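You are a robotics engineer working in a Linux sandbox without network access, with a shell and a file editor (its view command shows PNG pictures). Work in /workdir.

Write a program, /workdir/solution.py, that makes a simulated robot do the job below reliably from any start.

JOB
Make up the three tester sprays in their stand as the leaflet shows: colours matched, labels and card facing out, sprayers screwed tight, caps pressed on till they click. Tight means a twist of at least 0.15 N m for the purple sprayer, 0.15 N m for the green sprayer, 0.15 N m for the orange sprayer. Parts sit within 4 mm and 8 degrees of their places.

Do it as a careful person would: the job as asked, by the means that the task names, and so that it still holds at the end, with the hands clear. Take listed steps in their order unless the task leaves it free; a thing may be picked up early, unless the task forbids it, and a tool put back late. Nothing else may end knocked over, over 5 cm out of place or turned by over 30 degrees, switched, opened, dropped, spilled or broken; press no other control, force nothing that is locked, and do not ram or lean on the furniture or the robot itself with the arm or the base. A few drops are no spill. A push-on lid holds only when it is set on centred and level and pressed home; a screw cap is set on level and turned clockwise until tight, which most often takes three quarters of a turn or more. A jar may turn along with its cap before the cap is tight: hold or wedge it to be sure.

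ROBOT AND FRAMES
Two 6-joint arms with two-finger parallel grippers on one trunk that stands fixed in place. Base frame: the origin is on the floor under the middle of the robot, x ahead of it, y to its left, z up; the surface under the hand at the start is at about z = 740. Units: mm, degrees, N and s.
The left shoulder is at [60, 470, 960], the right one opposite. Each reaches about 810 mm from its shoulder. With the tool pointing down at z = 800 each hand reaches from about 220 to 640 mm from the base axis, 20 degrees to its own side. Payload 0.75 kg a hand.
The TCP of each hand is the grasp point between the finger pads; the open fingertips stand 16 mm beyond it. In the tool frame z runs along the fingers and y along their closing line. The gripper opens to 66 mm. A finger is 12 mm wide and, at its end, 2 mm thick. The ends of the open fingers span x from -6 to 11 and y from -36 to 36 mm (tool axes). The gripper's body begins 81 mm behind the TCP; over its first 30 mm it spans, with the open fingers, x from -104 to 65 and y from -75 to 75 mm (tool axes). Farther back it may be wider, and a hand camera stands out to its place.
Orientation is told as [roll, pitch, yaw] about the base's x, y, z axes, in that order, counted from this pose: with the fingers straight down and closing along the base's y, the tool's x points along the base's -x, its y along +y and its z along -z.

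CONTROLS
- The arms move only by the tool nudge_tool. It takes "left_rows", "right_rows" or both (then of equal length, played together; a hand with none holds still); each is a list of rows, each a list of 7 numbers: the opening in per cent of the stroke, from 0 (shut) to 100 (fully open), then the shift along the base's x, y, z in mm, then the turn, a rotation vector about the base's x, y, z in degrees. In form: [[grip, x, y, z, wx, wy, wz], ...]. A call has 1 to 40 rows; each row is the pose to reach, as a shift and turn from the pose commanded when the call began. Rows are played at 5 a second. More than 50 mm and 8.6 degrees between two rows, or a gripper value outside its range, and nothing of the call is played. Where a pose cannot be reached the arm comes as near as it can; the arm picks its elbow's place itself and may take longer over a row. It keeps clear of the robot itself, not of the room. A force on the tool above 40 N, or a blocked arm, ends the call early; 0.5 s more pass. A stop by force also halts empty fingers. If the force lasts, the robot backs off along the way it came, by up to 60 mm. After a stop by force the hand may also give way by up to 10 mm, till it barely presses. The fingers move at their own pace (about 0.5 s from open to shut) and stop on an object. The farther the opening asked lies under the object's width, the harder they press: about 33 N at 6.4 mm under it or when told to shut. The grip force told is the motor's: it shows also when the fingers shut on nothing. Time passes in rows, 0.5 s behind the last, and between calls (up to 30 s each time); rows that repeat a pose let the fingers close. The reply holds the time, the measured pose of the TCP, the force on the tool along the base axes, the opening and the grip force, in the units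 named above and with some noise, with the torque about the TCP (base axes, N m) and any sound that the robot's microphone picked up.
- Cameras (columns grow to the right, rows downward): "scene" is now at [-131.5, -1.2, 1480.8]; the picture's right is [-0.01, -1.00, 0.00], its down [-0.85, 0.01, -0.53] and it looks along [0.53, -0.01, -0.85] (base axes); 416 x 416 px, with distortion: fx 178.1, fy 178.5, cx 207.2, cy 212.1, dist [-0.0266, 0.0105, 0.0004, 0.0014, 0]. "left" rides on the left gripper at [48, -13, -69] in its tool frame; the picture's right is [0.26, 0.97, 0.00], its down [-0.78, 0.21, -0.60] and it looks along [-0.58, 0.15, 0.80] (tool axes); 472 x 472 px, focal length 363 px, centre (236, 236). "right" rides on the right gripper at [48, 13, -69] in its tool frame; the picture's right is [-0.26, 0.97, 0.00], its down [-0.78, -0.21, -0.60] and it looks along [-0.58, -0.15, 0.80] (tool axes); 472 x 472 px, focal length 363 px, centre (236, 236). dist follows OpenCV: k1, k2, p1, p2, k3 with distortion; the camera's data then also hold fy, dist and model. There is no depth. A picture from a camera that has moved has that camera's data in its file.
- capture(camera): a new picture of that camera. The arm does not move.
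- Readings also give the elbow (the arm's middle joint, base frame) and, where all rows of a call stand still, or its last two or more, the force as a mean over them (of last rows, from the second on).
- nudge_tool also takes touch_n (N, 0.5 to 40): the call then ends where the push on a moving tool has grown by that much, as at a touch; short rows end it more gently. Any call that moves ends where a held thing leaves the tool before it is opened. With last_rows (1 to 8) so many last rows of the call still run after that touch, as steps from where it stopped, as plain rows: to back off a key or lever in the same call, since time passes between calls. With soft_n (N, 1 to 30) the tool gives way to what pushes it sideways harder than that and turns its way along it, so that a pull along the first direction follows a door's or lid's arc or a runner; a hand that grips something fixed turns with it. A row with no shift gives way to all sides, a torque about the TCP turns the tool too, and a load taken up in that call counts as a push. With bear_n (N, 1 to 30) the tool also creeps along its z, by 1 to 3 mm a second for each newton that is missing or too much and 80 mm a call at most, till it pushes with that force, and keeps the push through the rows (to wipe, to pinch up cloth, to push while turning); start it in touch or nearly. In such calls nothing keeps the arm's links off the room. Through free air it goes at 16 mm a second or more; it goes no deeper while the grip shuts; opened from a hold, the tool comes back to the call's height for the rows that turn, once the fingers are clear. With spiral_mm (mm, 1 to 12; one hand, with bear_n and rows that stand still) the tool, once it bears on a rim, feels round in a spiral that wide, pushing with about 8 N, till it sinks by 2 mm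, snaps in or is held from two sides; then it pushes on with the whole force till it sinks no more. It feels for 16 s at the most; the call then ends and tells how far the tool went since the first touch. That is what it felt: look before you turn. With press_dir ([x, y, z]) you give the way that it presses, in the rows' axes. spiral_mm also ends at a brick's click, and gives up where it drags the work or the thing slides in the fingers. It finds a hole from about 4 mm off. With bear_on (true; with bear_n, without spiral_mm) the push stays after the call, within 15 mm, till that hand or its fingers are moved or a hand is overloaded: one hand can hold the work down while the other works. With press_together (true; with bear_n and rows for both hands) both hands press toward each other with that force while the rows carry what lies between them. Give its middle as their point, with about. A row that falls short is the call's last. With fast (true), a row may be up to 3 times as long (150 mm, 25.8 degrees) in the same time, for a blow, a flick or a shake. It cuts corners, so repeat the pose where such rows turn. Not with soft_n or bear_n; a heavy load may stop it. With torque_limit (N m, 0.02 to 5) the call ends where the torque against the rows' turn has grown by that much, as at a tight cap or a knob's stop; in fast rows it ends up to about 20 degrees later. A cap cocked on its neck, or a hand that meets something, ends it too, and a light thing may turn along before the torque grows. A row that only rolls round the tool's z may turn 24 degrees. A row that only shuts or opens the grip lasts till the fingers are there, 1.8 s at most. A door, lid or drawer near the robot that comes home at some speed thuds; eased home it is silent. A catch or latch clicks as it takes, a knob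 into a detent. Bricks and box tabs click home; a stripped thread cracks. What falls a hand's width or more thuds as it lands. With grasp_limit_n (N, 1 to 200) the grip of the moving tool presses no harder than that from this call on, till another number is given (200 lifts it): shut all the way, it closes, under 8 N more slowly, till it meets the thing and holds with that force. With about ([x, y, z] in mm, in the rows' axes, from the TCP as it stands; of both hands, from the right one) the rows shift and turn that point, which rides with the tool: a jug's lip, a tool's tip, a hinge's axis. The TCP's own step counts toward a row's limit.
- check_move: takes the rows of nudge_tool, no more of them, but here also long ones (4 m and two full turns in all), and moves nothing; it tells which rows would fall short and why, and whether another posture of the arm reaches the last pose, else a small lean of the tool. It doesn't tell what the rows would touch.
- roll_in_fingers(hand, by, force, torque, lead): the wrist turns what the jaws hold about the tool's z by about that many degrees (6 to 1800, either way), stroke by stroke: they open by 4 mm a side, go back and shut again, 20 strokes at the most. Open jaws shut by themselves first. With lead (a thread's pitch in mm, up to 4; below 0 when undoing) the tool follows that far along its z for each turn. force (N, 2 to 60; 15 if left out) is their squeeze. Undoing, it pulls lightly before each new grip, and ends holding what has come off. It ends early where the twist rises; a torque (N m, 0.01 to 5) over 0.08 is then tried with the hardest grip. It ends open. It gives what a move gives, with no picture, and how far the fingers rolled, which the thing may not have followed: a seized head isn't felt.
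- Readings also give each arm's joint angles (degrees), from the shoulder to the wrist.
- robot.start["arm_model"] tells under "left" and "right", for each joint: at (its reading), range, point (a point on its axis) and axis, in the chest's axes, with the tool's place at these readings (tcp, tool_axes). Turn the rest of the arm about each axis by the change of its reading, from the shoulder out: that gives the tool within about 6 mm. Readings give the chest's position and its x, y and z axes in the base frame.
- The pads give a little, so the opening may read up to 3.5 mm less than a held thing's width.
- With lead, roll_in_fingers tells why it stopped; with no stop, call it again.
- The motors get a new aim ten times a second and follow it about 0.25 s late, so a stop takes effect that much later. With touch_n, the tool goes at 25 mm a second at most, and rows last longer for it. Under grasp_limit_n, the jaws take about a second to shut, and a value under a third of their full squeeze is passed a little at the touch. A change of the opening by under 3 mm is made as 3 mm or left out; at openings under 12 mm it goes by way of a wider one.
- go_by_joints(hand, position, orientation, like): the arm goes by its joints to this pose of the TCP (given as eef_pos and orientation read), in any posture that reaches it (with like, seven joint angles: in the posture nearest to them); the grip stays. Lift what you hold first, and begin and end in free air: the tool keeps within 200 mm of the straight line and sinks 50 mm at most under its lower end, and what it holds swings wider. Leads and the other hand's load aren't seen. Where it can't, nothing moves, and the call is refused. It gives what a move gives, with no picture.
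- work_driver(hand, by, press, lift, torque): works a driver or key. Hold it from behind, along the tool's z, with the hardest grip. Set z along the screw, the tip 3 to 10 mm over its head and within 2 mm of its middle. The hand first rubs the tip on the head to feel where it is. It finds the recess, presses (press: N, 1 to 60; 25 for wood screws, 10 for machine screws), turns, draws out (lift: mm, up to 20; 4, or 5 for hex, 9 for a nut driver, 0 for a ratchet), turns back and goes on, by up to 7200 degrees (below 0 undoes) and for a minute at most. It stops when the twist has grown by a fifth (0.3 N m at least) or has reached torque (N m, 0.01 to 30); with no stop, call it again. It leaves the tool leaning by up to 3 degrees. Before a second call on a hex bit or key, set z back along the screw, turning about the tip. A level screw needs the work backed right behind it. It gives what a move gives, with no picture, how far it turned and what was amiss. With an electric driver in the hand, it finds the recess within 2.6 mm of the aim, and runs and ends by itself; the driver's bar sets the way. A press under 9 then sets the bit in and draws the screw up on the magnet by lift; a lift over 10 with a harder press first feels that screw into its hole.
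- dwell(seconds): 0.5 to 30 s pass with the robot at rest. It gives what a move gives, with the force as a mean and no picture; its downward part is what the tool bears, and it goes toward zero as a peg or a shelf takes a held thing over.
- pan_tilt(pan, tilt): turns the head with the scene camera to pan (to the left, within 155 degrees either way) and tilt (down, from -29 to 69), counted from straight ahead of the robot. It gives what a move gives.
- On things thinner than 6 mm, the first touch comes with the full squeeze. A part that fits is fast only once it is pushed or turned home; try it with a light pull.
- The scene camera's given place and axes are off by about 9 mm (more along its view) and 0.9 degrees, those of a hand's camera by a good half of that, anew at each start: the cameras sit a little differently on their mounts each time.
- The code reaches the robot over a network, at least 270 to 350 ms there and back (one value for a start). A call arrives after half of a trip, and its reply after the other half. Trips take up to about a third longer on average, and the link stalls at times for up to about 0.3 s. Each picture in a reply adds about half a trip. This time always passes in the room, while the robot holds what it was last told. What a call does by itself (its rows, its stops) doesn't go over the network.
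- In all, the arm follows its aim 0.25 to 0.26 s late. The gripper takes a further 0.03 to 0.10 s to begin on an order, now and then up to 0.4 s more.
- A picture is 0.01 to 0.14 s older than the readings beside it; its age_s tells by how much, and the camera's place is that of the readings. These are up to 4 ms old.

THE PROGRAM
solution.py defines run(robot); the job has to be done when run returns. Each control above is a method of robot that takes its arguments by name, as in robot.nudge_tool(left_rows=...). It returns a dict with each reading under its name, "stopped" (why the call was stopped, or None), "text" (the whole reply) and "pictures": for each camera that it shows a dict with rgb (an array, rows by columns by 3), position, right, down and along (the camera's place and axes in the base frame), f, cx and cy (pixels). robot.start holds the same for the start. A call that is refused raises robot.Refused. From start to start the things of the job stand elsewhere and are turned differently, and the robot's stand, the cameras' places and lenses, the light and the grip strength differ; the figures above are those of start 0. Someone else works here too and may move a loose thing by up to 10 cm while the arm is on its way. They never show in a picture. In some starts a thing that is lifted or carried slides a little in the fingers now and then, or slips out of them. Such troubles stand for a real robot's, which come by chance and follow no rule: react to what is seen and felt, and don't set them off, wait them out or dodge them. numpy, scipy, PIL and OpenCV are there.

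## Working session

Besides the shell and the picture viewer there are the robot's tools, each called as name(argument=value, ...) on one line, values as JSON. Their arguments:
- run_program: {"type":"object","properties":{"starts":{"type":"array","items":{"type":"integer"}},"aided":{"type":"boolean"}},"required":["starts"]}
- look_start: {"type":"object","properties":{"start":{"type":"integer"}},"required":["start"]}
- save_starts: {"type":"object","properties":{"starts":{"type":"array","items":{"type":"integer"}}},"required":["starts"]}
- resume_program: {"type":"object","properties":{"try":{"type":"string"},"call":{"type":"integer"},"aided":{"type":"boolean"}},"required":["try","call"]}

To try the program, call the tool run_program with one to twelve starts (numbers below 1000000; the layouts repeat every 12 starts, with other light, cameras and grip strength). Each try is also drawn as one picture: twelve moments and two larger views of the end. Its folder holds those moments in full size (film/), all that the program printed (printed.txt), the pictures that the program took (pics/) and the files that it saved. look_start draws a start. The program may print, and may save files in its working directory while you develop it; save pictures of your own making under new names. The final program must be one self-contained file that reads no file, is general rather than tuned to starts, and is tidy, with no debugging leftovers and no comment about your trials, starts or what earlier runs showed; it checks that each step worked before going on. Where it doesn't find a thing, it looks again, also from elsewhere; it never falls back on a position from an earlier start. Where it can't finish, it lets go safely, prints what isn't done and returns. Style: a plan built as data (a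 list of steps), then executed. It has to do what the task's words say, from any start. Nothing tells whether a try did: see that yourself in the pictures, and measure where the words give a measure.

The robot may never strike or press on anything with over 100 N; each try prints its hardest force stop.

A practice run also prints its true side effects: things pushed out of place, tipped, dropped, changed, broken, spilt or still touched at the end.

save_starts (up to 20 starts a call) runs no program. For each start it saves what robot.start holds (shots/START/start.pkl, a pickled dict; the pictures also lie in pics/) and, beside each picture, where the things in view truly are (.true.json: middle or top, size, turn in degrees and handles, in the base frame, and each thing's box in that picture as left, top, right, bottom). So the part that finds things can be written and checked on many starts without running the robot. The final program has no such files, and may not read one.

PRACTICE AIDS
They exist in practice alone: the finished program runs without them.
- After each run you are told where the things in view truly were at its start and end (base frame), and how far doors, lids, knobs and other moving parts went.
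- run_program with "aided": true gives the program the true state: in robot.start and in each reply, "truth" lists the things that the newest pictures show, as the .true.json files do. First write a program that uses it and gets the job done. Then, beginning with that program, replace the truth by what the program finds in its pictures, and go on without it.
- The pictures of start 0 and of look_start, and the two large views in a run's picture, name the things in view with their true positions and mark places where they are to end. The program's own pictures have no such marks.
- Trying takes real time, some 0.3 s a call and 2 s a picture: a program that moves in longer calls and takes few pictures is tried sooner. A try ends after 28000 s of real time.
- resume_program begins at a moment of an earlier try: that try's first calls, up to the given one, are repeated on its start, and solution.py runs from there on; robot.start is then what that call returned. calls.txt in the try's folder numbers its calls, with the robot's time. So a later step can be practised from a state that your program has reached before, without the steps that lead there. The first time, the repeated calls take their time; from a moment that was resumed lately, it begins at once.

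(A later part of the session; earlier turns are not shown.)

```bash
cd /workdir && cat src/b3_view.py src/c_calib.py
```

```text
# ---------------------------------------------------------------- pictures

class View:
    """A picture of a hand camera, with the pose that the arm read for it."""

    def __init__(self, hand, picture, gap):
        self.hand, self.gap, self.rgb = hand, gap, picture["rgb"]
        self.f, self.centre = picture["f"], np.array([picture["cx"], picture["cy"]]) - 0.5
        axes = np.transpose([picture["right"], picture["down"], picture["along"]])
        self.T = pose(picture["position"], Rotation.from_matrix(axes).as_matrix())
        self.tool = self.T @ inv(MOUNT[hand])
        self.q = inverse(hand, self.tool)
        self.channels, self.hues = split_colours(self.rgb)

    @property
    def eye(self):
        return self.T[:3, 3]

    def project(self, points):
        c = (points - self.eye) @ self.T[:3, :3]
        return c[..., :2] / np.maximum(c[..., 2:], 1e-3) * self.f + self.centre

    def rays(self, pixels):
        flat = (np.asarray(pixels, float) - self.centre) / self.f
        return unit(np.concatenate([flat, np.ones_like(flat[..., :1])], -1) @ self.T[:3, :3].T)

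    def frames(self, pixels, margin=4):
        return ((pixels > margin) & (pixels < np.array(self.rgb.shape[1::-1]) - 1 - margin)).all(-1)

    def fingers(self):
        return [Body("finger", None, self.tool @ pose([0, side * self.gap / 2, 0]), FINGER[side]) for side in (-1, 1)]

    def shows(self, points, bodies, own=None):
        """Which points are in the picture, and hidden neither by the bodies nor by the fingers."""
        shown = self.frames(self.project(points))
        for body in self.fingers() + bodies:
            if shown.any() and body.may_hide(points[shown], self.eye):
                back, grow = inv(body.T), -0.25 if body.shape is own else 0.8
                shown[shown] = ~body.shape.hides(carry(back, points[shown]), carry(back, self.eye), grow)
        return shown

    def clear(self):
        """A map that is 1 where the fingers leave the view free."""
        size = self.rgb.shape[1::-1]
        coarse = np.stack(np.meshgrid(*(np.arange(3.5, n, 8) for n in size)), -1)
        free = np.ones(coarse.shape[:2], bool)
        for finger in self.fingers():
            back = inv(finger.T)
            far = carry(back, self.eye + 300 * self.rays(coarse).reshape(-1, 3))
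            free &= ~finger.shape.hides(far, carry(back, self.eye), 1.5).reshape(free.shape)
        return cv2.resize(free.astype(np.float32), size, interpolation=cv2.INTER_NEAREST)

    def pick(self, image, pixels):
        """The image's values at the pixels, and 0 outside it."""
        inside = self.frames(pixels, 0)
        column, row = np.moveaxis(np.where(inside[..., None], pixels, 0).round().astype(int), -1, 0)
        return image[row, column] * inside

    def sample(self, pixels, channel):
        return ndimage.map_coordinates(self.channels[channel], [pixels[..., 1], pixels[..., 0]], order=1, mode="nearest")


def split_colours(rgb):
    """Channels purple, green, orange, grey, red in units of the table's brightness; and a map of hues."""
    smooth = cv2.GaussianBlur(rgb.astype(np.float32), (0, 0), 0.7)
    light = smooth.mean(2)
    pale = smooth[(light > np.percentile(light, 60)) & (np.ptp(smooth, axis=2) < 0.45 * light)]
    white = np.median(pale, axis=0) if len(pale) else np.full(3, light.max())
    r, g, b = np.moveaxis(smooth / white, 2, 0)
    grey = np.sqrt((r + g + b) / 3 + 0.02) * 1.6
    channels = np.array([1.6 * (b - g), 1.6 * (g - b), r - b, grey, 1.2 * (r - g)], np.float32)
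    hue, purity, value = np.moveaxis(cv2.cvtColor(np.dstack([r, g, b]).astype(np.float32), cv2.COLOR_RGB2HSV), 2, 0)
    hues = np.full(light.shape, GREY, np.uint8)
    for channel, middle, spread, least in ((0, 266, 24, 0.27), (1, 102, 25, 0.33), (2, 26, 12, 0.48), (RED, 358, 12, 0.5)):
        hues[(abs(wrap(hue - middle)) < spread) & (purity > least) & (purity * value > 0.1)] = channel
    return channels, hues


class Body:
    """A thing with a shape and a pose."""

    def __init__(self, kind, colour, T, shape=None):
        self.kind, self.colour, self.T = kind, colour, T
        self.shape = shape or SHAPES[kind, colour]

    def __str__(self):
        return self.kind if self.colour is None else f"{COLOURS[self.colour]} {self.kind}"

    @property
    def p(self):
        return self.T[:3, 3]

    @property
    def axis(self):
        return self.T[:3, 2]

    @property
    def middle(self):
        return carry(self.T, np.mean(self.shape.bounds, 0))

    @property
    def core(self):
        """The middle of its first solid."""
        return carry(self.T, self.shape.blocks[0, :3])

    @property
    def radius(self):
        return norm(np.subtract(*self.shape.bounds)) / 2

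    def may_hide(self, points, eye):
        rays, to_middle = unit(points - eye), self.middle - eye
        return bool((norm(np.cross(rays, to_middle)) < self.radius + 1).any())

    def at(self, T):
        return Body(self.kind, self.colour, T, self.shape)


class Edges:
    """A body's edges in one view, matched with the steps that the picture has near them."""

    def __init__(self, body, view, others):
        self.body, self.view = body, view
        edges = body.shape.outline(carry(inv(body.T), view.eye))
        others = [b for b in others if b is not body]
        self.shown = view.shows(carry(body.T, edges[:, :3]), [body] + others, body.shape)
        self.local = edges[self.shown]

    def locate(self):
        """Places the edges in the picture."""
        view, T = self.view, self.body.T
        self.local = self.body.shape.outline(carry(inv(T), view.eye))[self.shown]
        self.points = carry(T, self.local[:, :3])
        self.pixels = view.project(self.points)
        self.tangent = unit(view.project(self.points + 0.1 * self.local[:, 3:6] @ T[:3, :3].T) - self.pixels)
        self.normal = self.tangent[:, ::-1] * [1, -1]

    def steps(self, reach):
        """How steep the picture is across each edge, within reach pixels to either side."""
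        self.locate()
        self.across = np.arange(-reach - 1, reach + 1.01, 0.5)
        grid = (self.pixels[:, None, None] + self.across[:, None, None] * self.normal[:, None, None]
                + np.array([-1.5, 0, 1.5])[:, None] * self.tangent[:, None, None])
        profile = np.zeros(grid.shape[:2])
        for channel in np.unique(self.local[:, 6]):
            rows = self.local[:, 6] == channel
            profile[rows] = self.view.sample(grid[rows], int(channel)).mean(2)
        self.across = self.across[2:-2]
        return abs(profile[:, 4:] - profile[:, :-4])

    def match(self, reach):
        steep = self.steps(reach + 1)
        peak = (steep[:, 1:-1] >= steep[:, :-2]) & (steep[:, 1:-1] > steep[:, 2:])
        worth = peak * np.minimum(steep[:, 1:-1], 0.25) * np.exp(-(self.across[1:-1] / (0.8 * reach)) ** 2)
        rows, k = np.arange(len(steep)), worth.argmax(1) + 1
        before, top, after = (steep[rows, k + d] for d in (-1, 0, 1))
        place = self.across[k] + 0.25 * np.clip((after - before) / np.maximum(2 * top - before - after, 1e-6), -1, 1)
        self.found = self.pixels + place[:, None] * self.normal
        self.trust = peak.any(1) * np.clip((top - 0.025) / 0.12, 0, 1)

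    def misses(self):
        """Pixels between the edges and their matches, and their change with a twist of the body."""
        self.locate()
        view = self.view
        c = (self.points - view.eye) @ view.T[:3, :3]
        slope = np.c_[self.normal, -np.sum(self.normal * c[:, :2], 1) / c[:, 2]] @ view.T[:3, :3].T * view.f / c[:, 2:]
        return np.sum((self.pixels - self.found) * self.normal, 1), slope

    def twist_rows(self, slope, origin):
        return np.c_[slope, np.radians(np.cross(self.points - origin, slope))]

    def weights(self, miss, reach):
        """Weak and stray matches count little, and no single view counts without bound."""
        weight = self.trust / (1 + (miss / (0.5 * reach)) ** 2) ** 2
        return 4 * weight / (1 + weight.sum() / 60)

    def agreement(self):
        """For each edge point, how clearly the picture has a step right there (0 to 1)."""
        self.match(3)
        return self.trust * np.exp(-(self.misses()[0] / 1.3) ** 2)


def fit(body, views, others, spread, reaches=(6, 4, 2.5, 2)):
    """Moves the body till its edges lie on those in the views, and tells how well they then agree.

    spread tells how far it may be off: six figures, or a 6 x 6 information matrix.
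    """
    info = np.diag(np.power(spread, -2.0)) if np.ndim(spread) == 1 else spread
    start = body.T
    for k, reach in enumerate(reaches):
        if k % 2 == 0:
            seen = [e for e in (Edges(body, v, others) for v in views) if len(e.local) >= 8]
        for edges in seen:
            edges.match(reach)
        for _ in range(2):
            H, g = info.copy(), info @ offset(body.T, start)
            for edges in seen:
                miss, slope = edges.misses()
                rows, weight = edges.twist_rows(slope, body.p), edges.weights(miss, reach)
                H += rows.T @ (rows * weight[:, None])
                g += rows.T @ (weight * miss)
            body.T = nudged(body.T, -np.linalg.solve(H, g))
    return np.concatenate([edges.agreement() for edges in seen]).mean() if seen else 0.0

# ------------------------------------------------------------- calibration

class Calibration:
    """What the readings are off by.

    x holds six joint offsets and the twist of the camera on its mount for each arm, then the stand's
    shift and turn, the trunk's height and lean over the table, and the reading error of each of the newest views.
    """
    SPREAD = np.array([1.0, 1, 1, 2.5, 2.5, 2.5, 5, 5, 5, 0.6, 0.6, 0.6] * 2 + [10, 10, 5, 5, 0.5, 0.5])
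    DRIFT = np.array([0.01, 0.02, 0.02, 0.03, 0.03, 0.03, 0, 0, 0, 0, 0, 0] * 2 + [0] * 6)
    READING = np.array([0.15, 0.15, 0.15, 0.04, 0.04, 0.04])
    PIVOT = np.array([500, 0, TABLE])
    KEPT = len(SPREAD)

    def __init__(self):
        self.x, self.info = np.zeros(self.KEPT), np.diag(self.SPREAD ** -2)
        self.mean, self.views = self.x.copy(), []

    def joints(self, hand):
        return self.x[12 * HANDS.index(hand):][:6]

    def mount(self, hand):
        return nudged(MOUNT[hand], self.x[12 * HANDS.index(hand):][6:12])

    def trunk(self):
        return nudged(pose(self.PIVOT), np.r_[0, 0, self.x[27:30], 0]) @ pose(-self.PIVOT)

    def tool(self, hand, q):
        """Where the tool truly is at these joint readings."""
        return self.trunk() @ forward(hand, q + self.joints(hand))

    def angles(self, hand, T):
        """The joint readings at which the tool truly is there."""
        return inverse(hand, inv(self.trunk()) @ T) - self.joints(hand)

    def take_in(self, views):
        doubt = np.linalg.inv(self.info)[:self.KEPT, :self.KEPT] + np.diag(self.DRIFT ** 2)
        self.info = block_diag(np.linalg.inv(doubt), *[np.diag(self.READING ** -2)] * len(views))
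        self.x = np.r_[self.x[:self.KEPT], np.zeros(6 * len(views))]
        self.mean, self.views = self.x.copy(), views
        self.place()

    def place(self):
        """Gives the views their true poses; returns d(camera twist) / dx for each."""
        J = np.zeros((len(self.views), 6, len(self.x)))
        for k, view in enumerate(self.views):
            arm, own = 12 * HANDS.index(view.hand), self.KEPT + 6 * k
            mount = self.mount(view.hand)
            view.T = nudged(self.tool(view.hand, view.q) @ mount, self.x[own:own + 6])
            view.tool = view.T @ inv(mount)
            J[k, :, arm:arm + 6] = jacobian(view.hand, view.q + self.joints(view.hand), mount)
            J[k, :3, arm + 6:arm + 9] = J[k, 3:, arm + 9:arm + 12] = view.tool[:3, :3]
            J[k, :3, 27:30] = np.transpose([UP, *np.radians(np.cross(np.eye(3)[:2], view.eye - self.PIVOT))])
            J[k, 3:5, 28:30] = np.eye(2)
            J[k, :, own:own + 6] = np.eye(6)
        return J

    def step(self, H, g):
        change = -np.linalg.solve(H + self.info, g + self.info @ (self.x - self.mean))
        self.x += change
        return change

    def settle(self, H):
        self.mean, self.info = self.x.copy(), self.info + H
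        self.place()

    def from_edges(self, stand, others, reaches):
        """Refines all by the edges of the fingers and of the stand."""
        index = np.arange(len(self.x))
        of_mount, free = (index < 24) & (index % 12 >= 6), [0, 1, 5]
        for reach in reaches:
            H, g = np.zeros_like(self.info), np.zeros_like(self.x)
            for view, J in zip(self.views, self.place()):
                for body in view.fingers() + [stand]:
                    edges = Edges(body, view, others if body is stand else [])
                    if len(edges.local) < 12:
                        continue
                    edges.match(reach)
                    miss, slope = edges.misses()
                    rows = -edges.twist_rows(slope, view.eye) @ (J if body is stand else J * of_mount)
                    if body is stand:
                        rows[:, 24:27] = edges.twist_rows(slope, stand.p)[:, free]
                    weight = edges.weights(miss, reach) * (1 if body is stand else 0.1)
                    H += rows.T @ (rows * weight[:, None])
                    g += rows.T @ (weight * miss)
            stand.T = nudged(stand.T, self.step(H, g)[24:27] @ np.eye(6)[free])
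        self.settle(H)

    def from_features(self):
        """Bundle adjustment over the image features that several views share; returns their places."""
        found = [features(v) for v in self.views]
        for gate, ratio, scale in ((0.25, 0.75, 30.0), (0.008, 0.85, 2.0)):
            self.place()
            tracks = link_features(self.views, found, gate, ratio)
            if len(tracks) < 30:
                raise Trouble("the pictures have too few features to calibrate the cameras")
            H, cloud = self.adjust(found, tracks, scale)
        self.settle(H)
        return cloud

    def adjust(self, found, tracks, scale):
        which = np.array([i for t in tracks for i, _ in t])
        track = np.array([n for n, t in enumerate(tracks) for _ in t])
        seen = np.array([found[i][0][k] for t in tracks for i, k in t])
        firsts, focal = np.flatnonzero(np.diff(track, prepend=-1)), self.views[0].f

        def by_track(values):
            return np.add.reduceat(values, firsts)

        T = np.array([v.T for v in self.views])[which]
        rays = unit(np.einsum("nij,nj->ni", T[:, :3, :3], np.c_[seen, np.ones(len(seen))]))
        across = np.eye(3) - rays[:, :, None] * rays[:, None, :]
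        X = np.linalg.solve(by_track(across) + 1e-6 * np.eye(3), by_track(across @ T[:, :3, 3:]))[..., 0]
        for k in range(8 + int(scale / 2)):
            J_view = self.place()[which]
            T = np.array([v.T for v in self.views])[which]
            arm = X[track] - T[:, :3, 3]
            c = np.einsum("nji,nj->ni", T[:, :3, :3], arm)
            depth = np.maximum(c[:, 2:], 50)
            miss = (c[:, :2] / depth - seen) * focal
            root = np.sqrt(2 * (c[:, 2] > 50) / (1 + (norm(miss) / max(0.5, scale * 0.7 ** k)) ** 2))[:, None, None]
            J_point = np.concatenate([np.tile(np.eye(2), (len(c), 1, 1)), -(c[:, :2] / depth)[..., None]], 2)
            J_point = root * J_point @ T[:, :3, :3].transpose(0, 2, 1) * focal / depth[..., None]
            J = np.concatenate([-J_point, np.radians(np.cross(J_point, arm[:, None]))], 2) @ J_view
            to_point = J_point.transpose(0, 2, 1)
            own = np.linalg.inv(by_track(to_point @ J_point) + 1e-4 * np.eye(3))
            follows, pull = own @ by_track(to_point @ J), own @ by_track(to_point @ (root * miss[..., None]))
            J = (J - J_point @ follows[track]).reshape(-1, len(self.x))
            H = J.T @ J
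            X -= pull[..., 0] + follows @ self.step(H, J.T @ (root[..., 0] * miss).ravel())
        return H, X[by_track((norm(miss) < 1.0).astype(int)) >= 3]


def features(view):
    """Feature places on the plane at unit depth, with their descriptors."""
    grey = cv2.cvtColor(view.rgb, cv2.COLOR_RGB2GRAY)
    grey = np.clip(grey * (210 / np.percentile(grey, 92)), 0, 255).astype(np.uint8)
    mask = (ndimage.maximum_filter(grey, 11) > 70).astype(np.uint8)
    sift = cv2.SIFT_create(nfeatures=900, contrastThreshold=0.02, enable_precise_upscale=True)
    keys, words = sift.detectAndCompute(grey, mask)
    if words is None:
        return np.zeros((0, 2)), np.zeros((0, 128))
    return (np.array([k.pt for k in keys]) - view.centre) / view.f, np.sqrt(words / words.sum(1, keepdims=True))


def link_features(views, found, gate, ratio):
    """Tracks of matching features whose rays pass within gate (radians) of each other."""
    rays = [unit(np.c_[p, np.ones(len(p))] @ v.T[:3, :3].T) for v, (p, _) in zip(views, found)]
    parent = {}

    def root(a):
        while parent.setdefault(a, a) != a:
            a = parent[a]
        return a

    for i, j in itertools.combinations(range(len(views)), 2):
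        if min(len(rays[i]), len(rays[j])) < 10:
            continue
        base = unit(views[j].T[:3, 3] - views[i].T[:3, 3])
        apart = np.sqrt(np.maximum(2 - 2 * found[i][1] @ found[j][1].T, 0))
        best = apart.argmin(1)
        first, second = np.partition(apart, 1, axis=1)[:, :2].T
        a, b = rays[i], rays[j][best]
        good = (first < ratio * second) & (apart.argmin(0)[best] == np.arange(len(best)))
        good &= (abs(np.sum(unit(np.cross(base, a)) * b, 1)) < gate) & ((a - b) @ base > 0.03)
        good &= norm(found[i][0] - found[j][0][best]) > 0.01
        k = np.flatnonzero(good)
        if gate > 0.05:
            if len(k) < 10:
                continue
            agree = cv2.findEssentialMat(found[i][0][k], found[j][0][best[k]], np.eye(3), cv2.RANSAC, 0.999, 0.003)[1]
            if agree is None or agree.sum() < max(9, 0.5 * len(k)):
                continue
            k = k[agree.ravel() > 0]
        for m in k:
            parent[root((i, m))] = root((j, best[m]))
    tracks = {}
    for a in list(parent):
        tracks.setdefault(root(a), []).append(a)
    return [t for t in tracks.values() if len({i for i, _ in t}) == len(t)]
```

```bash
cd /workdir && cat src/d_find.py dev/tfind.py dev/ld.py dev/rec.py dev/sv.py dev/e3.py
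```

```text
# ---------------------------------------------------------- finding things

BENCH_LOW, BENCH_HIGH = np.array([170.0, -680]), np.array([860.0, 380])
ON_TABLE = (4, 4, 0.7, 0.3, 0.3, 6)
ANYHOW = (3, 3, 3, 8, 8, 8)


def sweep(views, z, cell):
    """The edges that the views agree on in the level plane at z, as complex numbers of twice their angle."""
    size = ((BENCH_HIGH - BENCH_LOW) / cell).astype(int)
    plane = np.array([[cell, 0, BENCH_LOW[0]], [0, cell, BENCH_LOW[1]], [0, 0, z]])
    total, count = np.zeros(size[::-1], np.complex64), np.zeros(size[::-1], np.float32)
    for view in views:
        camera = view.T[:3, :3].T @ (plane - np.outer(view.eye, UP))
        warp = np.array([[view.f, 0, view.centre[0]], [0, view.f, view.centre[1]], [0, 0, 1]]) @ camera
        flat, weight = (cv2.warpPerspective(image, warp, tuple(size), flags=cv2.INTER_LINEAR | cv2.WARP_INVERSE_MAP)
                        for image in (view.channels[GREY], view.clear))
        depth = np.add.outer(camera[2, 1] * np.arange(size[1]), camera[2, 0] * np.arange(size[0])) + camera[2, 2]
        weight = cv2.erode(weight, None) * np.clip((520 - depth) / 200, 0, 1).astype(np.float32) * (depth > 0)
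        slope = cv2.Sobel(flat, -1, 1, 0) + 1j * cv2.Sobel(flat, -1, 0, 1)
        total += weight * slope ** 2 / (abs(slope) ** 2 + 0.2 ** 2)
        count += weight
    return total / (count + 1)


def outline_places(views, shape, level, yaws, cell=1.5, most=1):
    """Where on the table the shape's edges at that level show best: a list of (score, pose)."""
    field = sweep(views, TABLE + level, cell)
    edges = shape.edges[(abs(shape.edges[:, 2] - level) < 0.1) & (shape.edges[:, 5] == 0)]
    half = int(norm(edges[:, :2]).max() / cell) + 2
    scores = []
    for yaw in yaws:
        kernel = np.zeros((2 * half + 1,) * 2, np.complex64)
        column, row = (edges[:, :3] @ rz(yaw).T / cell + half).round().astype(int).T[:2]
        np.add.at(kernel, (row, column), -np.exp(2j * np.radians(heading(edges[:, 3:6]) + yaw)) / len(edges))
        scores.append(sum(cv2.filter2D(part(field).copy(), -1, part(kernel).copy()) for part in (np.real, np.imag)))
    best = np.max(scores, 0)
    rows, columns = np.nonzero((best == ndimage.maximum_filter(best, int(40 / cell))) & (best > 0))
    places = [(best[r, c], pose([*BENCH_LOW + cell * np.array([c, r]), TABLE], rz(yaws[np.argmax([s[r, c] for s in scores])])))
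              for r, c in zip(rows, columns)]
    return sorted(places, key=lambda place: -place[0])[:most]


def hue_shares(views, points, facing, bodies):
    """For each view that faces the points, the share of them that shows in each hue."""
    shares = np.zeros((len(views), RED + 1))
    for view, share in zip(views, shares):
        if angle(view.eye - points.mean(0), facing) < 80:
            hues = view.pick(view.hues, view.project(points))[view.shows(points, bodies)]
            share += np.bincount(hues, minlength=RED + 1) / len(points)
    return shares


def face_points(x, ys, zs):
    return np.array(list(itertools.product([x], np.linspace(*ys, 6), np.linspace(*zs, 4))))


def read_pockets(views, stand, bodies):
    """The colour of each pocket's label."""
    shares = [hue_shares(views, carry(stand.T, face_points(-29, (y - 20, y + 20), (11, 23))), -stand.T[:3, 0], bodies).sum(0)
              for y in POCKET_YS]
    return max(itertools.permutations(range(3)), key=lambda order: sum(s[c] for s, c in zip(shares, order)))


def read_label(views, bottle, bodies):
    """How much speaks for a label of each colour (columns) at each turn of the bottle in steps of 5 degrees."""
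    evidence = np.zeros((72, 3))
    points = face_points(-21, (-16, 16), (29, 61))
    turned = bottle.T @ pose(R=rz(np.arange(72) * 5.0))
    places = carry(turned, points)
    for view in views:
        shown = view.shows(places.reshape(-1, 3), [b for b in bodies if b is not bottle]).reshape(72, -1)
        shown = shown * np.clip(4 * np.sum(unit(view.eye - places.mean(1)) * -turned[:, :3, 0], 1) - 0.5, 0, 1)[:, None]
        hues = view.pick(view.hues, view.project(places))
        for colour in range(3):
            evidence[:, colour] += (shown * ((hues == colour) - 0.3)).mean(1)
    return evidence


def unexplained(view, colour, bodies):
    """Masks of a colour's pixels, and of the pixels that no known thing of that colour accounts for."""
    fresh = view.clear.astype(np.uint8)
    for body in bodies:
        if colour in body.shape.edges[:, 6]:
            edges = body.shape.edges[body.shape.edges[:, 6] == colour]
            points = carry(body.T, edges[:, :3])
            if ((points - view.eye) @ view.T[:3, 2]).min() > 10 and view.shows(points, [body], body.shape).any():
                hull = cv2.convexHull(view.project(points).round().astype(np.int32))
                cv2.fillConvexPoly(fresh, hull, 0)
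                cv2.polylines(fresh, [hull], True, 0, 5)
    return (view.hues == colour) & (fresh > 0), fresh > 0


def colour_spots(views, masks, bodies):
    """Places where blobs of several views meet, the best attested first."""
    blobs = []
    for k, (view, (mask, _)) in enumerate(zip(views, masks)):
        closed = cv2.morphologyEx(mask.astype(np.uint8), cv2.MORPH_CLOSE, np.ones((5, 5)))
        _, _, stats, centres = cv2.connectedComponentsWithStats(closed)
        blobs += [(k, area / view.f ** 2, *view.eye, *view.rays(centre))
                  for area, centre in zip(stats[1:, 4], centres[1:]) if area > 40]
    blobs = np.reshape(blobs, (-1, 8))
    a, b = (blobs[k] for k in np.nonzero(blobs[:, :1] < blobs[:, 0]))
    base, cosine = b[:, 2:5] - a[:, 2:5], np.sum(a[:, 5:] * b[:, 5:], 1)
    on_a, on_b = np.sum(base * a[:, 5:], 1), np.sum(base * b[:, 5:], 1)
    far_a, far_b = np.array([on_a - cosine * on_b, cosine * on_a - on_b]) / np.maximum(1 - cosine ** 2, 1e-6)
    p, q = a[:, 2:5] + far_a[:, None] * a[:, 5:], b[:, 2:5] + far_b[:, None] * b[:, 5:]
    areas, points = np.array([a[:, 1] * far_a ** 2, b[:, 1] * far_b ** 2]), (p + q) / 2
    points = points[(norm(p - q) < 10) & (cosine < 0.992) & (np.minimum(far_a, far_b) > 50) & (areas.min(0) > 120)
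                    & (areas.max(0) < 2600) & (abs(points[:, 2] - TABLE - 75) < 75)
                    & (points[:, :2] > BENCH_LOW).all(1) & (points[:, :2] < BENCH_HIGH).all(1)]
    spots = []
    while len(points):
        near = norm(points[:, None] - points) < 7
        spot = points[near[near.sum(1).argmax()]].mean(0)
        points = points[norm(points - spot) > 14]
        ball = spot + 5 * np.r_[np.eye(3), -np.eye(3)]
        shown = np.array([v.pick(m[0], v.project(ball)).mean() for v, m in zip(views, masks)
                          if v.pick(m[1], v.project(ball)).all() and v.shows(spot[None], bodies).all()])
        if (shown > 0.3).sum() >= 2 and shown.mean() > 0.4:
            spots.append(spot)
    return spots


class Silhouettes:
    """Rays of the nearest views round a spot, and which of them show the colour."""

    def __init__(self, views, masks, bodies, spot):
        origins, rays, coloured = [], [], []
        grid = np.stack(np.meshgrid(*[np.linspace(-33, 33, 25)] * 2), -1).reshape(-1, 2)
        for view, (mask, fresh) in sorted(zip(views, masks), key=lambda pair: norm(pair[0].eye - spot)):
            points = spot + grid @ along(view.eye - spot)[:, :2].T
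            pixels = view.project(points)
            keep = view.pick(fresh, pixels) & (norm(grid) < 34)
            if len(rays) < 6 and view.pick(mask, pixels)[norm(grid) < 10].mean() > 0.25:
                keep[keep] = view.shows(points[keep], bodies)
                origins.append(points[keep] - spot)
                rays.append(unit(points[keep] - view.eye))
                coloured.append(view.pick(mask, pixels[keep]))
        self.spot = spot
        self.origins, self.rays = (np.concatenate(x + [np.zeros((0, 3))]).astype(np.float32) for x in (origins, rays))
        self.coloured = np.concatenate(coloured + [np.zeros(0, bool)])

    def overlap(self, shape, places, axes):
        """Intersection over union with the coloured part of a round shape, for each of its poses."""
        places, axes = (places - self.spot).astype(np.float32), axes.astype(np.float32)
        height = axes @ self.origins.T - np.sum(places * axes, 1)[:, None]
        climb = axes @ self.rays.T + np.float32(1e-7)
        A = np.maximum(1 - climb ** 2, np.float32(1e-6))
        mid = (places @ self.rays.T - np.sum(self.origins * self.rays, 1) + height * climb) / A
        passing = (np.sum(self.origins ** 2, 1) - 2 * places @ self.origins.T + np.sum(places ** 2, 1)[:, None]
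                   - height ** 2) / A - mid ** 2
        first = {True: np.float32(np.inf), False: np.float32(np.inf)}
        for _, _, radius, low, high, channel in shape.limbs:
            half = np.sqrt(np.maximum(radius ** 2 / A - passing, 0))
            ends = (low - height) / climb, (high - height) / climb
            enter, leave = np.maximum(mid - half, np.minimum(*ends)), np.minimum(mid + half, np.maximum(*ends))
            first[channel == GREY] = np.minimum(first[channel == GREY], np.where(enter < leave, enter, np.inf))
        painted = first[False] < first[True]
        return (painted & self.coloured).sum(1) / np.maximum((painted | self.coloured).sum(1), 1)

    def best_pose(self, shape):
        """The overlap and the pose that a random search ends with."""
        rng = np.random.default_rng(0)
        painted = [limb[3:5] for limb in shape.limbs if limb[5] != GREY]
        middle = (np.min(painted) + np.max(painted)) / 2
        axes = unit(np.r_[[UP], rng.normal(size=(90, 3)), rz(np.arange(0, 360, 20.0))[..., 0]])
        centres = np.tile(self.spot, (len(axes), 1))
        for shift, turn in ((2.5, 0.25), (1.6, 0.16), (1.0, 0.1), (0.6, 0.05), (0, 0)):
            scores = self.overlap(shape, centres - middle * axes, axes)
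            best = np.argsort(-scores)[:5]
            spread = np.r_[0, np.ones(13)][:, None, None]
            centres = (centres[best] + spread * shift * rng.normal(size=(14, 5, 3))).reshape(-1, 3)
            axes = unit(axes[best] + spread * turn * rng.normal(size=(14, 5, 3))).reshape(-1, 3)
        return scores.max(), pose(centres[0] - middle * axes[0], along(axes[0]))


def find_round_parts(views, colour, kinds, bodies):
    """The parts of these kinds and this colour that the views show, besides the known bodies."""
    masks = [unexplained(v, colour, bodies) for v in views]
    guesses = []
    for spot in colour_spots(views, masks, bodies)[:7]:
        silhouettes = Silhouettes(views, masks, bodies, spot)
        guesses += [(*silhouettes.best_pose(SHAPES[kind, colour]), kind) for kind in kinds]
    found = []
    for overlap, T, kind in sorted(guesses, key=lambda guess: -guess[0]):
        part = Body(kind, colour, T)
        if overlap > 0.5 and all(kind != f.kind and f.shape.distance(carry(inv(f.T), [part.core]))[0] > 3 for f in found):
            if kind == "cap" and part.axis[2] < 0:
                part.T = T @ pose(25 * UP, rx(180))
            part.overlap, part.score = overlap, fit(part, views, bodies + found, ANYHOW)
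            if part.score > 0.4:
                found.append(part)
    return found
exec(open('/workdir/dev/ld.py').read())
RUNS={'005_start0':0,'005_start1':1,'007_start14':2,'005_start3':3,'005_start4':4,'007_start17':5,'005_start7':7,'007_start21':9,'005_start11':11,'007_start12':0}
for run,s in RUNS.items():
    if len(sys.argv)>1 and str(s) not in sys.argv[1:]: continue
    V=loadviews('runs/'+run)[:18];t=time.time();c=Calibration();c.take_in(V);cloud=c.from_features();print(run,'sift %.1f'%(time.time()-t),len(cloud));t=time.time()
    P=outline_places(V,SHAPES['stand',None],30,np.arange(-12,13,3.),most=2);print('stand',[(round(a,2),T[:2,3],heading(T[:3,0])) for a,T in P])
    stand=Body('stand',None,P[0][1]);fit(stand,V,[],(4,4,4,.5,.5,3));print(stand.p);stand.T=pose([*stand.p[:2],TABLE],rz(heading(stand.T[:3,0])))
    c.from_edges(stand,[],(8,5,3,2,2));print(stand.p,heading(stand.T[:3,0]),fit(stand.at(stand.T),V,[],ON_TABLE),'%.1f'%(time.time()-t));B=[stand];t=time.time()
    for k,z in(('foot',24),('low rack',22),('high rack',60)):
        P=outline_places(V,SHAPES[k,None],z,[heading(stand.T[:3,0])],most=2);b=Body(k,None,P[0][1]);print(k,[round(a,2) for a,T in P],round(fit(b,V,B,ON_TABLE),2),b.p-stand.p);B.append(b)
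    b=Body('card',None,B[1].T@pose(5*UP));print('card',round(fit(b,V,B,(2,2,.5,.5,3,1)),2),b.p-stand.p,b.axis,read_pockets(V,stand,B+[b]));B.append(b)
    TR={NAMES[n]:t_ for n,t_ in truth(s).items() if n in NAMES}
    P=outline_places(V,SHAPES['bottle',None],92,[0],1.,5);print('mouths',[(round(a,2),T[:2,3]) for a,T in P],'%.1f'%(time.time()-t));t=time.time()
    bs=[Body('bottle',None,T) for a,T in P[:3]]
    for b in bs:
        e=read_label(V,b,B+bs);k,col=np.unravel_index(e.argmax(),e.shape);n=Body('bottle',int(col),b.T@pose(R=rz(5*k)));sc=fit(n,V,B+[x for x in bs if x is not b],ON_TABLE)
        print(' ',n,e.max(0),round(sc,2),offset(n.T,truepose(TR['bottle',col])));b.__dict__.update(n.__dict__)
    B+=bs;print('%.1f'%(time.time()-t));t=time.time()
    for col in range(3):
        F=find_round_parts(V,col,('cap','cartridge','sprayer'),B);B+=F
        for b in F:
            T=truepose(TR[b.kind,col]) if (b.kind,col) in TR else np.eye(4);print(' ',b,round(b.overlap,2),round(b.score,2),b.p-T[:3,3],round(angle(b.axis,T[:3,2]),1))
        if len(F)<3:print('  MISSING',col)
    print('%.1f'%(time.time()-t))
    pickle.dump((c.x,cloud,[(b.kind,b.colour,b.T) for b in B],[v.T for v in V]),open(f'/tmp/find_{run}.pkl','wb'))
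import glob,json,pickle,os,sys,time
os.environ.setdefault('OMP_NUM_THREADS','1')
from PIL import Image
for _f in sorted(glob.glob('/workdir/src/*.py')): exec(compile(open(_f).read(),_f,'exec'))
np.set_printoptions(precision=2,suppress=True,linewidth=200)
if 'View' not in globals():
  class View:
    def __init__(s,hand,pic,gap=66):
        s.hand=hand;s.rgb=pic['rgb'];s.f=pic['f'];s.centre=np.array([pic['cx'],pic['cy']])-.5
        s.T=pose(pic['position'],Rotation.from_matrix(np.transpose([pic['right'],pic['down'],pic['along']])).as_matrix())
        s.q=inverse(hand,s.T@inv(MOUNT[hand]))
def loadpic(f):
    p=json.load(open(f[:-4]+'.json'));p['rgb']=np.array(Image.open(f).convert('RGB'));return p
def loadviews(run,skip0=True):
    V=[]
    for f in sorted(glob.glob(run+'/pics/*.png'),key=lambda f:int(os.path.basename(f).split('_')[0])):
        h=f[:-4].split('_')[-1]
        if h=='scene' or (skip0 and '/000_' in f): continue
        v=View(h,loadpic(f),66);v.name=os.path.basename(f)[:-4];V.append(v)
    return V
def truth(s):
    T={}
    for c in ['scene','left','right']:
        for t in json.load(open(f'/workdir/shots/{s}/pics/000_{c}.true.json'))['things']: T[t['name']]=t
    return T
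def readq(o,h): return inverse(h,pose(o[h+'_eef_pos'],Rotation.from_euler('xyz',o[h+'_orientation'],degrees=True).as_matrix()@np.diag([-1,1,-1])))
def loadrun(run):
    "views of a recorded run, with gap, truth and call number"
    L=pickle.load(open(run+'/log.pkl','rb'));V=loadviews(run);k=0;last=L[0][2]
    for i,(n,kw,o,t) in enumerate(L):
        if 'left_finger_gap' in o:last=o
        if n=='capture' and kw['camera']!='scene':
            v=V[k];k+=1;v.gap=last[v.hand+'_finger_gap'];v.truth=o.get('truth');v.call=i
    return L,V
def draw(view,bodies,k=2,fingers=True):
    im=cv2.resize((255*np.clip(view.rgb/190.,0,1)**.7).astype(np.uint8),None,fx=k,fy=k,interpolation=cv2.INTER_CUBIC)
    for b in bodies+(view.fingers() if fingers else []):
        e=Edges(b,view,bodies if b.kind!='finger' else []);e.locate()
        for p in e.pixels: cv2.circle(im,(int((p[0]+.5)*k*8-4),int((p[1]+.5)*k*8-4)),7,(0,255,255),-1,cv2.LINE_AA,3)
    return np.ascontiguousarray(im[::-1,::-1])
def sheet(rows,out='/workdir/m.png'):
    W=max(sum(i.shape[1] for i in r) for r in rows);H=sum(max(i.shape[0] for i in r) for r in rows);M=np.zeros((H,W,3),np.uint8);y=0
    for r in rows:
        x=0
        for i in r: M[y:y+i.shape[0],x:x+i.shape[1]]=i;x+=i.shape[1]
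        y+=max(i.shape[0] for i in r)
    Image.fromarray(M).save(out)
NAMES={**{b+' tester bottle':('bottle',i) for i,b in enumerate(('lavender','lime','sandal'))},'tester card':('card',None),
 **{c+n:(k,i) for i,c in enumerate(COLOURS) for n,k in((' scent cartridge','cartridge'),(' sprayer','sprayer'),(' spray cap','cap'))}}
def truepose(t):
    k=NAMES[t['name']][0];mid={'bottle':46,'cartridge':22,'sprayer':-6.8,'cap':12.5,'card':27.5}[k]
    R=rz(t['yaw']+90) if k in('bottle','card') and t['tilt']<10 else rz(t['yaw'])@ry(t['tilt'])
    return pose(np.array(t['centre'])-R[:,2]*mid,R)

# ---- dev recorder
import pickle,time
class Rec:
    def __init__(s,robot):
        s.robot=robot;s.Refused=robot.Refused;s.start=robot.start;s.log=[('start',{},s.slim(robot.start),0)];s.t0=time.time()
    def slim(s,o):
        o=dict(o)
        if 'pictures' in o: o['pictures']={c:{k:v for k,v in p.items() if k!='rgb'} for c,p in o['pictures'].items()}
        return o
    def __getattr__(s,name):
        def call(**k):
            try: o=getattr(s.robot,name)(**k)
            except s.Refused as e:
                s.log.append((name,k,{'refused':str(e)},time.time()-s.t0));raise
            s.log.append((name,k,s.slim(o),time.time()-s.t0));return o
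        return call
    def save(s): pickle.dump(s.log,open('log.pkl','wb'))
SURVEY={'right':[((300,-380,1080),(470,-380,740),0),((260,-160,1060),(400,-160,740),-20),((300,-70,1030),(520,-40,760),-35),((420,-150,1040),(700,-100,800),-20),((470,-330,1080),(640,-200,780),25),((470,-440,1060),(620,-430,740),20),((560,-420,1060),(560,-150,760),85),((650,-260,1040),(620,-220,740),150),((600,-90,1040),(570,-60,740),-150),((430,-200,1040),(390,-120,740),-140)],
'left':[((280,220,1100),(450,200,760),0),((240,50,1060),(390,0,740),20),((330,70,1040),(560,-60,760),35),((420,130,1060),(700,-20,800),20),((460,230,1110),(660,170,760),25),((510,330,1110),(520,90,760),-60),((640,170,1050),(600,130,740),-150),((520,60,1040),(460,40,740),150)]}
def rpy(T): return [float(x) for x in Rotation.from_matrix(T[:3,:3]@np.diag([-1,1,-1])).as_euler('xyz',degrees=True)]
def run(robot):
  r=Rec(robot)
  try:
    rng=np.random.default_rng(int(abs(robot.start['left_eef_pos'][0])*10))
    PARK=np.array([0,-20,110,0,90,0.]);aim={};grip={h:100 for h in HANDS}
    for h in HANDS:
        T=forward(h,PARK);r.go_by_joints(hand=h,position=[float(x) for x in T[:3,3]],orientation=rpy(T));aim[h]=PARK.copy()
    def go(goal,hold=0,n=1):
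        for h,q in goal.items():
            P=forward(h,np.linspace(aim[h],q,21));o=np.array([offset(a,b) for a,b in zip(P[1:],P)])
            n=max(n,int(max(norm(o[:,:3]).max()*20/46,norm(o[:,3:]).max()*20/8))+1)
        path={h:np.r_[np.linspace(aim[h],q,n+1)[1:],np.tile(q,(hold,1))] for h,q in goal.items()}
        for i in range(0,n+hold,20):
            o=r.nudge_tool(**{h+'_rows':[[grip[h],*map(float,offset(T,forward(h,aim[h])))] for T in forward(h,p[i:i+20])] for h,p in path.items()})
            for h in goal: aim[h]=path[h][i:i+20][-1]
            r.log[-1][2]['aim']=dict(aim)
            if o['stopped']: print(o['stopped'])
    for h in HANDS:
        for eye,t,s in SURVEY[h]:
            go({h:inverse(h,aim_camera(h,eye,t,s))},1);r.capture(camera=h)
        go({h:np.r_[aim[h][0],PARK[1:]]});go({h:PARK})
    go({'right':inverse('right',aim_camera('right',(480,-500,1000),(480,-520,740),0)),'left':inverse('left',aim_camera('left',(380,150,1020),(450,100,740),0))})
    for g in(100,75,50,30,0,60,100):
        grip={h:g for h in HANDS};go(dict(aim),4)
        for h in HANDS:r.capture(camera=h)
    def rand(h):
        while 1:
            p=np.array([rng.uniform(300,680),-SIDE[h]*rng.uniform(170,450 if h=='right' else 220),rng.uniform(990,1010)])
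            az=heading(p-SHOULDER[h])+rng.uniform(-50,50)
            q=inverse(h,pose(p,rz(az)@ry(180-rng.uniform(0,50))@rz(rng.choice([0,0,150,-150]))))
            if leeway(q)>5 and abs(q[3])<80 and q[4]>20:return q
    for i in range(9):
        go({h:rand(h) for h in HANDS})
        for a in(4,3,2,1.5,1,1,.5,.5,0,2):
            go({h:aim[h]+a*rng.normal(size=6)*[.4,1,1,.7,.7,.7] for h in HANDS},hold=rng.choice([0,0,2]),n=rng.choice([1,3]))
  finally: r.save()
```

```bash
cd /workdir && ls start0/pics shots/0 shots/0/pics runs/007_start12 && python3 mont.py 5 380 $(ls runs/005_start4/pics/*.png | sort | sed -n '4,21p') && cat mont.py
```

```text
runs/007_start12:
calls.txt
film
film.png
log.pkl
pics
printed.txt
solution.py

shots/0:
pics
start.pkl

shots/0/pics:
000_left.json
000_left.png
000_left.true.json
000_right.json
000_right.png
000_right.true.json
000_scene.json
000_scene.png
000_scene.true.json

start0/pics:
000_left.json
000_left.png
000_right.json
000_right.png
000_scene.json
000_scene.png
import sys
from PIL import Image, ImageDraw
def mont(files,out='m.png',cols=3,size=600,rot=True):
    rows=(len(files)+cols-1)//cols
    im=Image.new('RGB',(cols*size,rows*size))
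    for i,f in enumerate(files):
        a=Image.open(f).convert('RGB')
        if rot and 'scene' not in f and 'film' not in f: a=a.rotate(180)
        a=a.resize((size,size),Image.LANCZOS)
        ImageDraw.Draw(a).text((4,4),f.split('/')[-1],fill=(255,255,0))
        im.paste(a,((i%cols)*size,(i//cols)*size))
    im.save(out)
if __name__=='__main__':
    mont(sys.argv[3:],cols=int(sys.argv[1]),size=int(sys.argv[2]))
```

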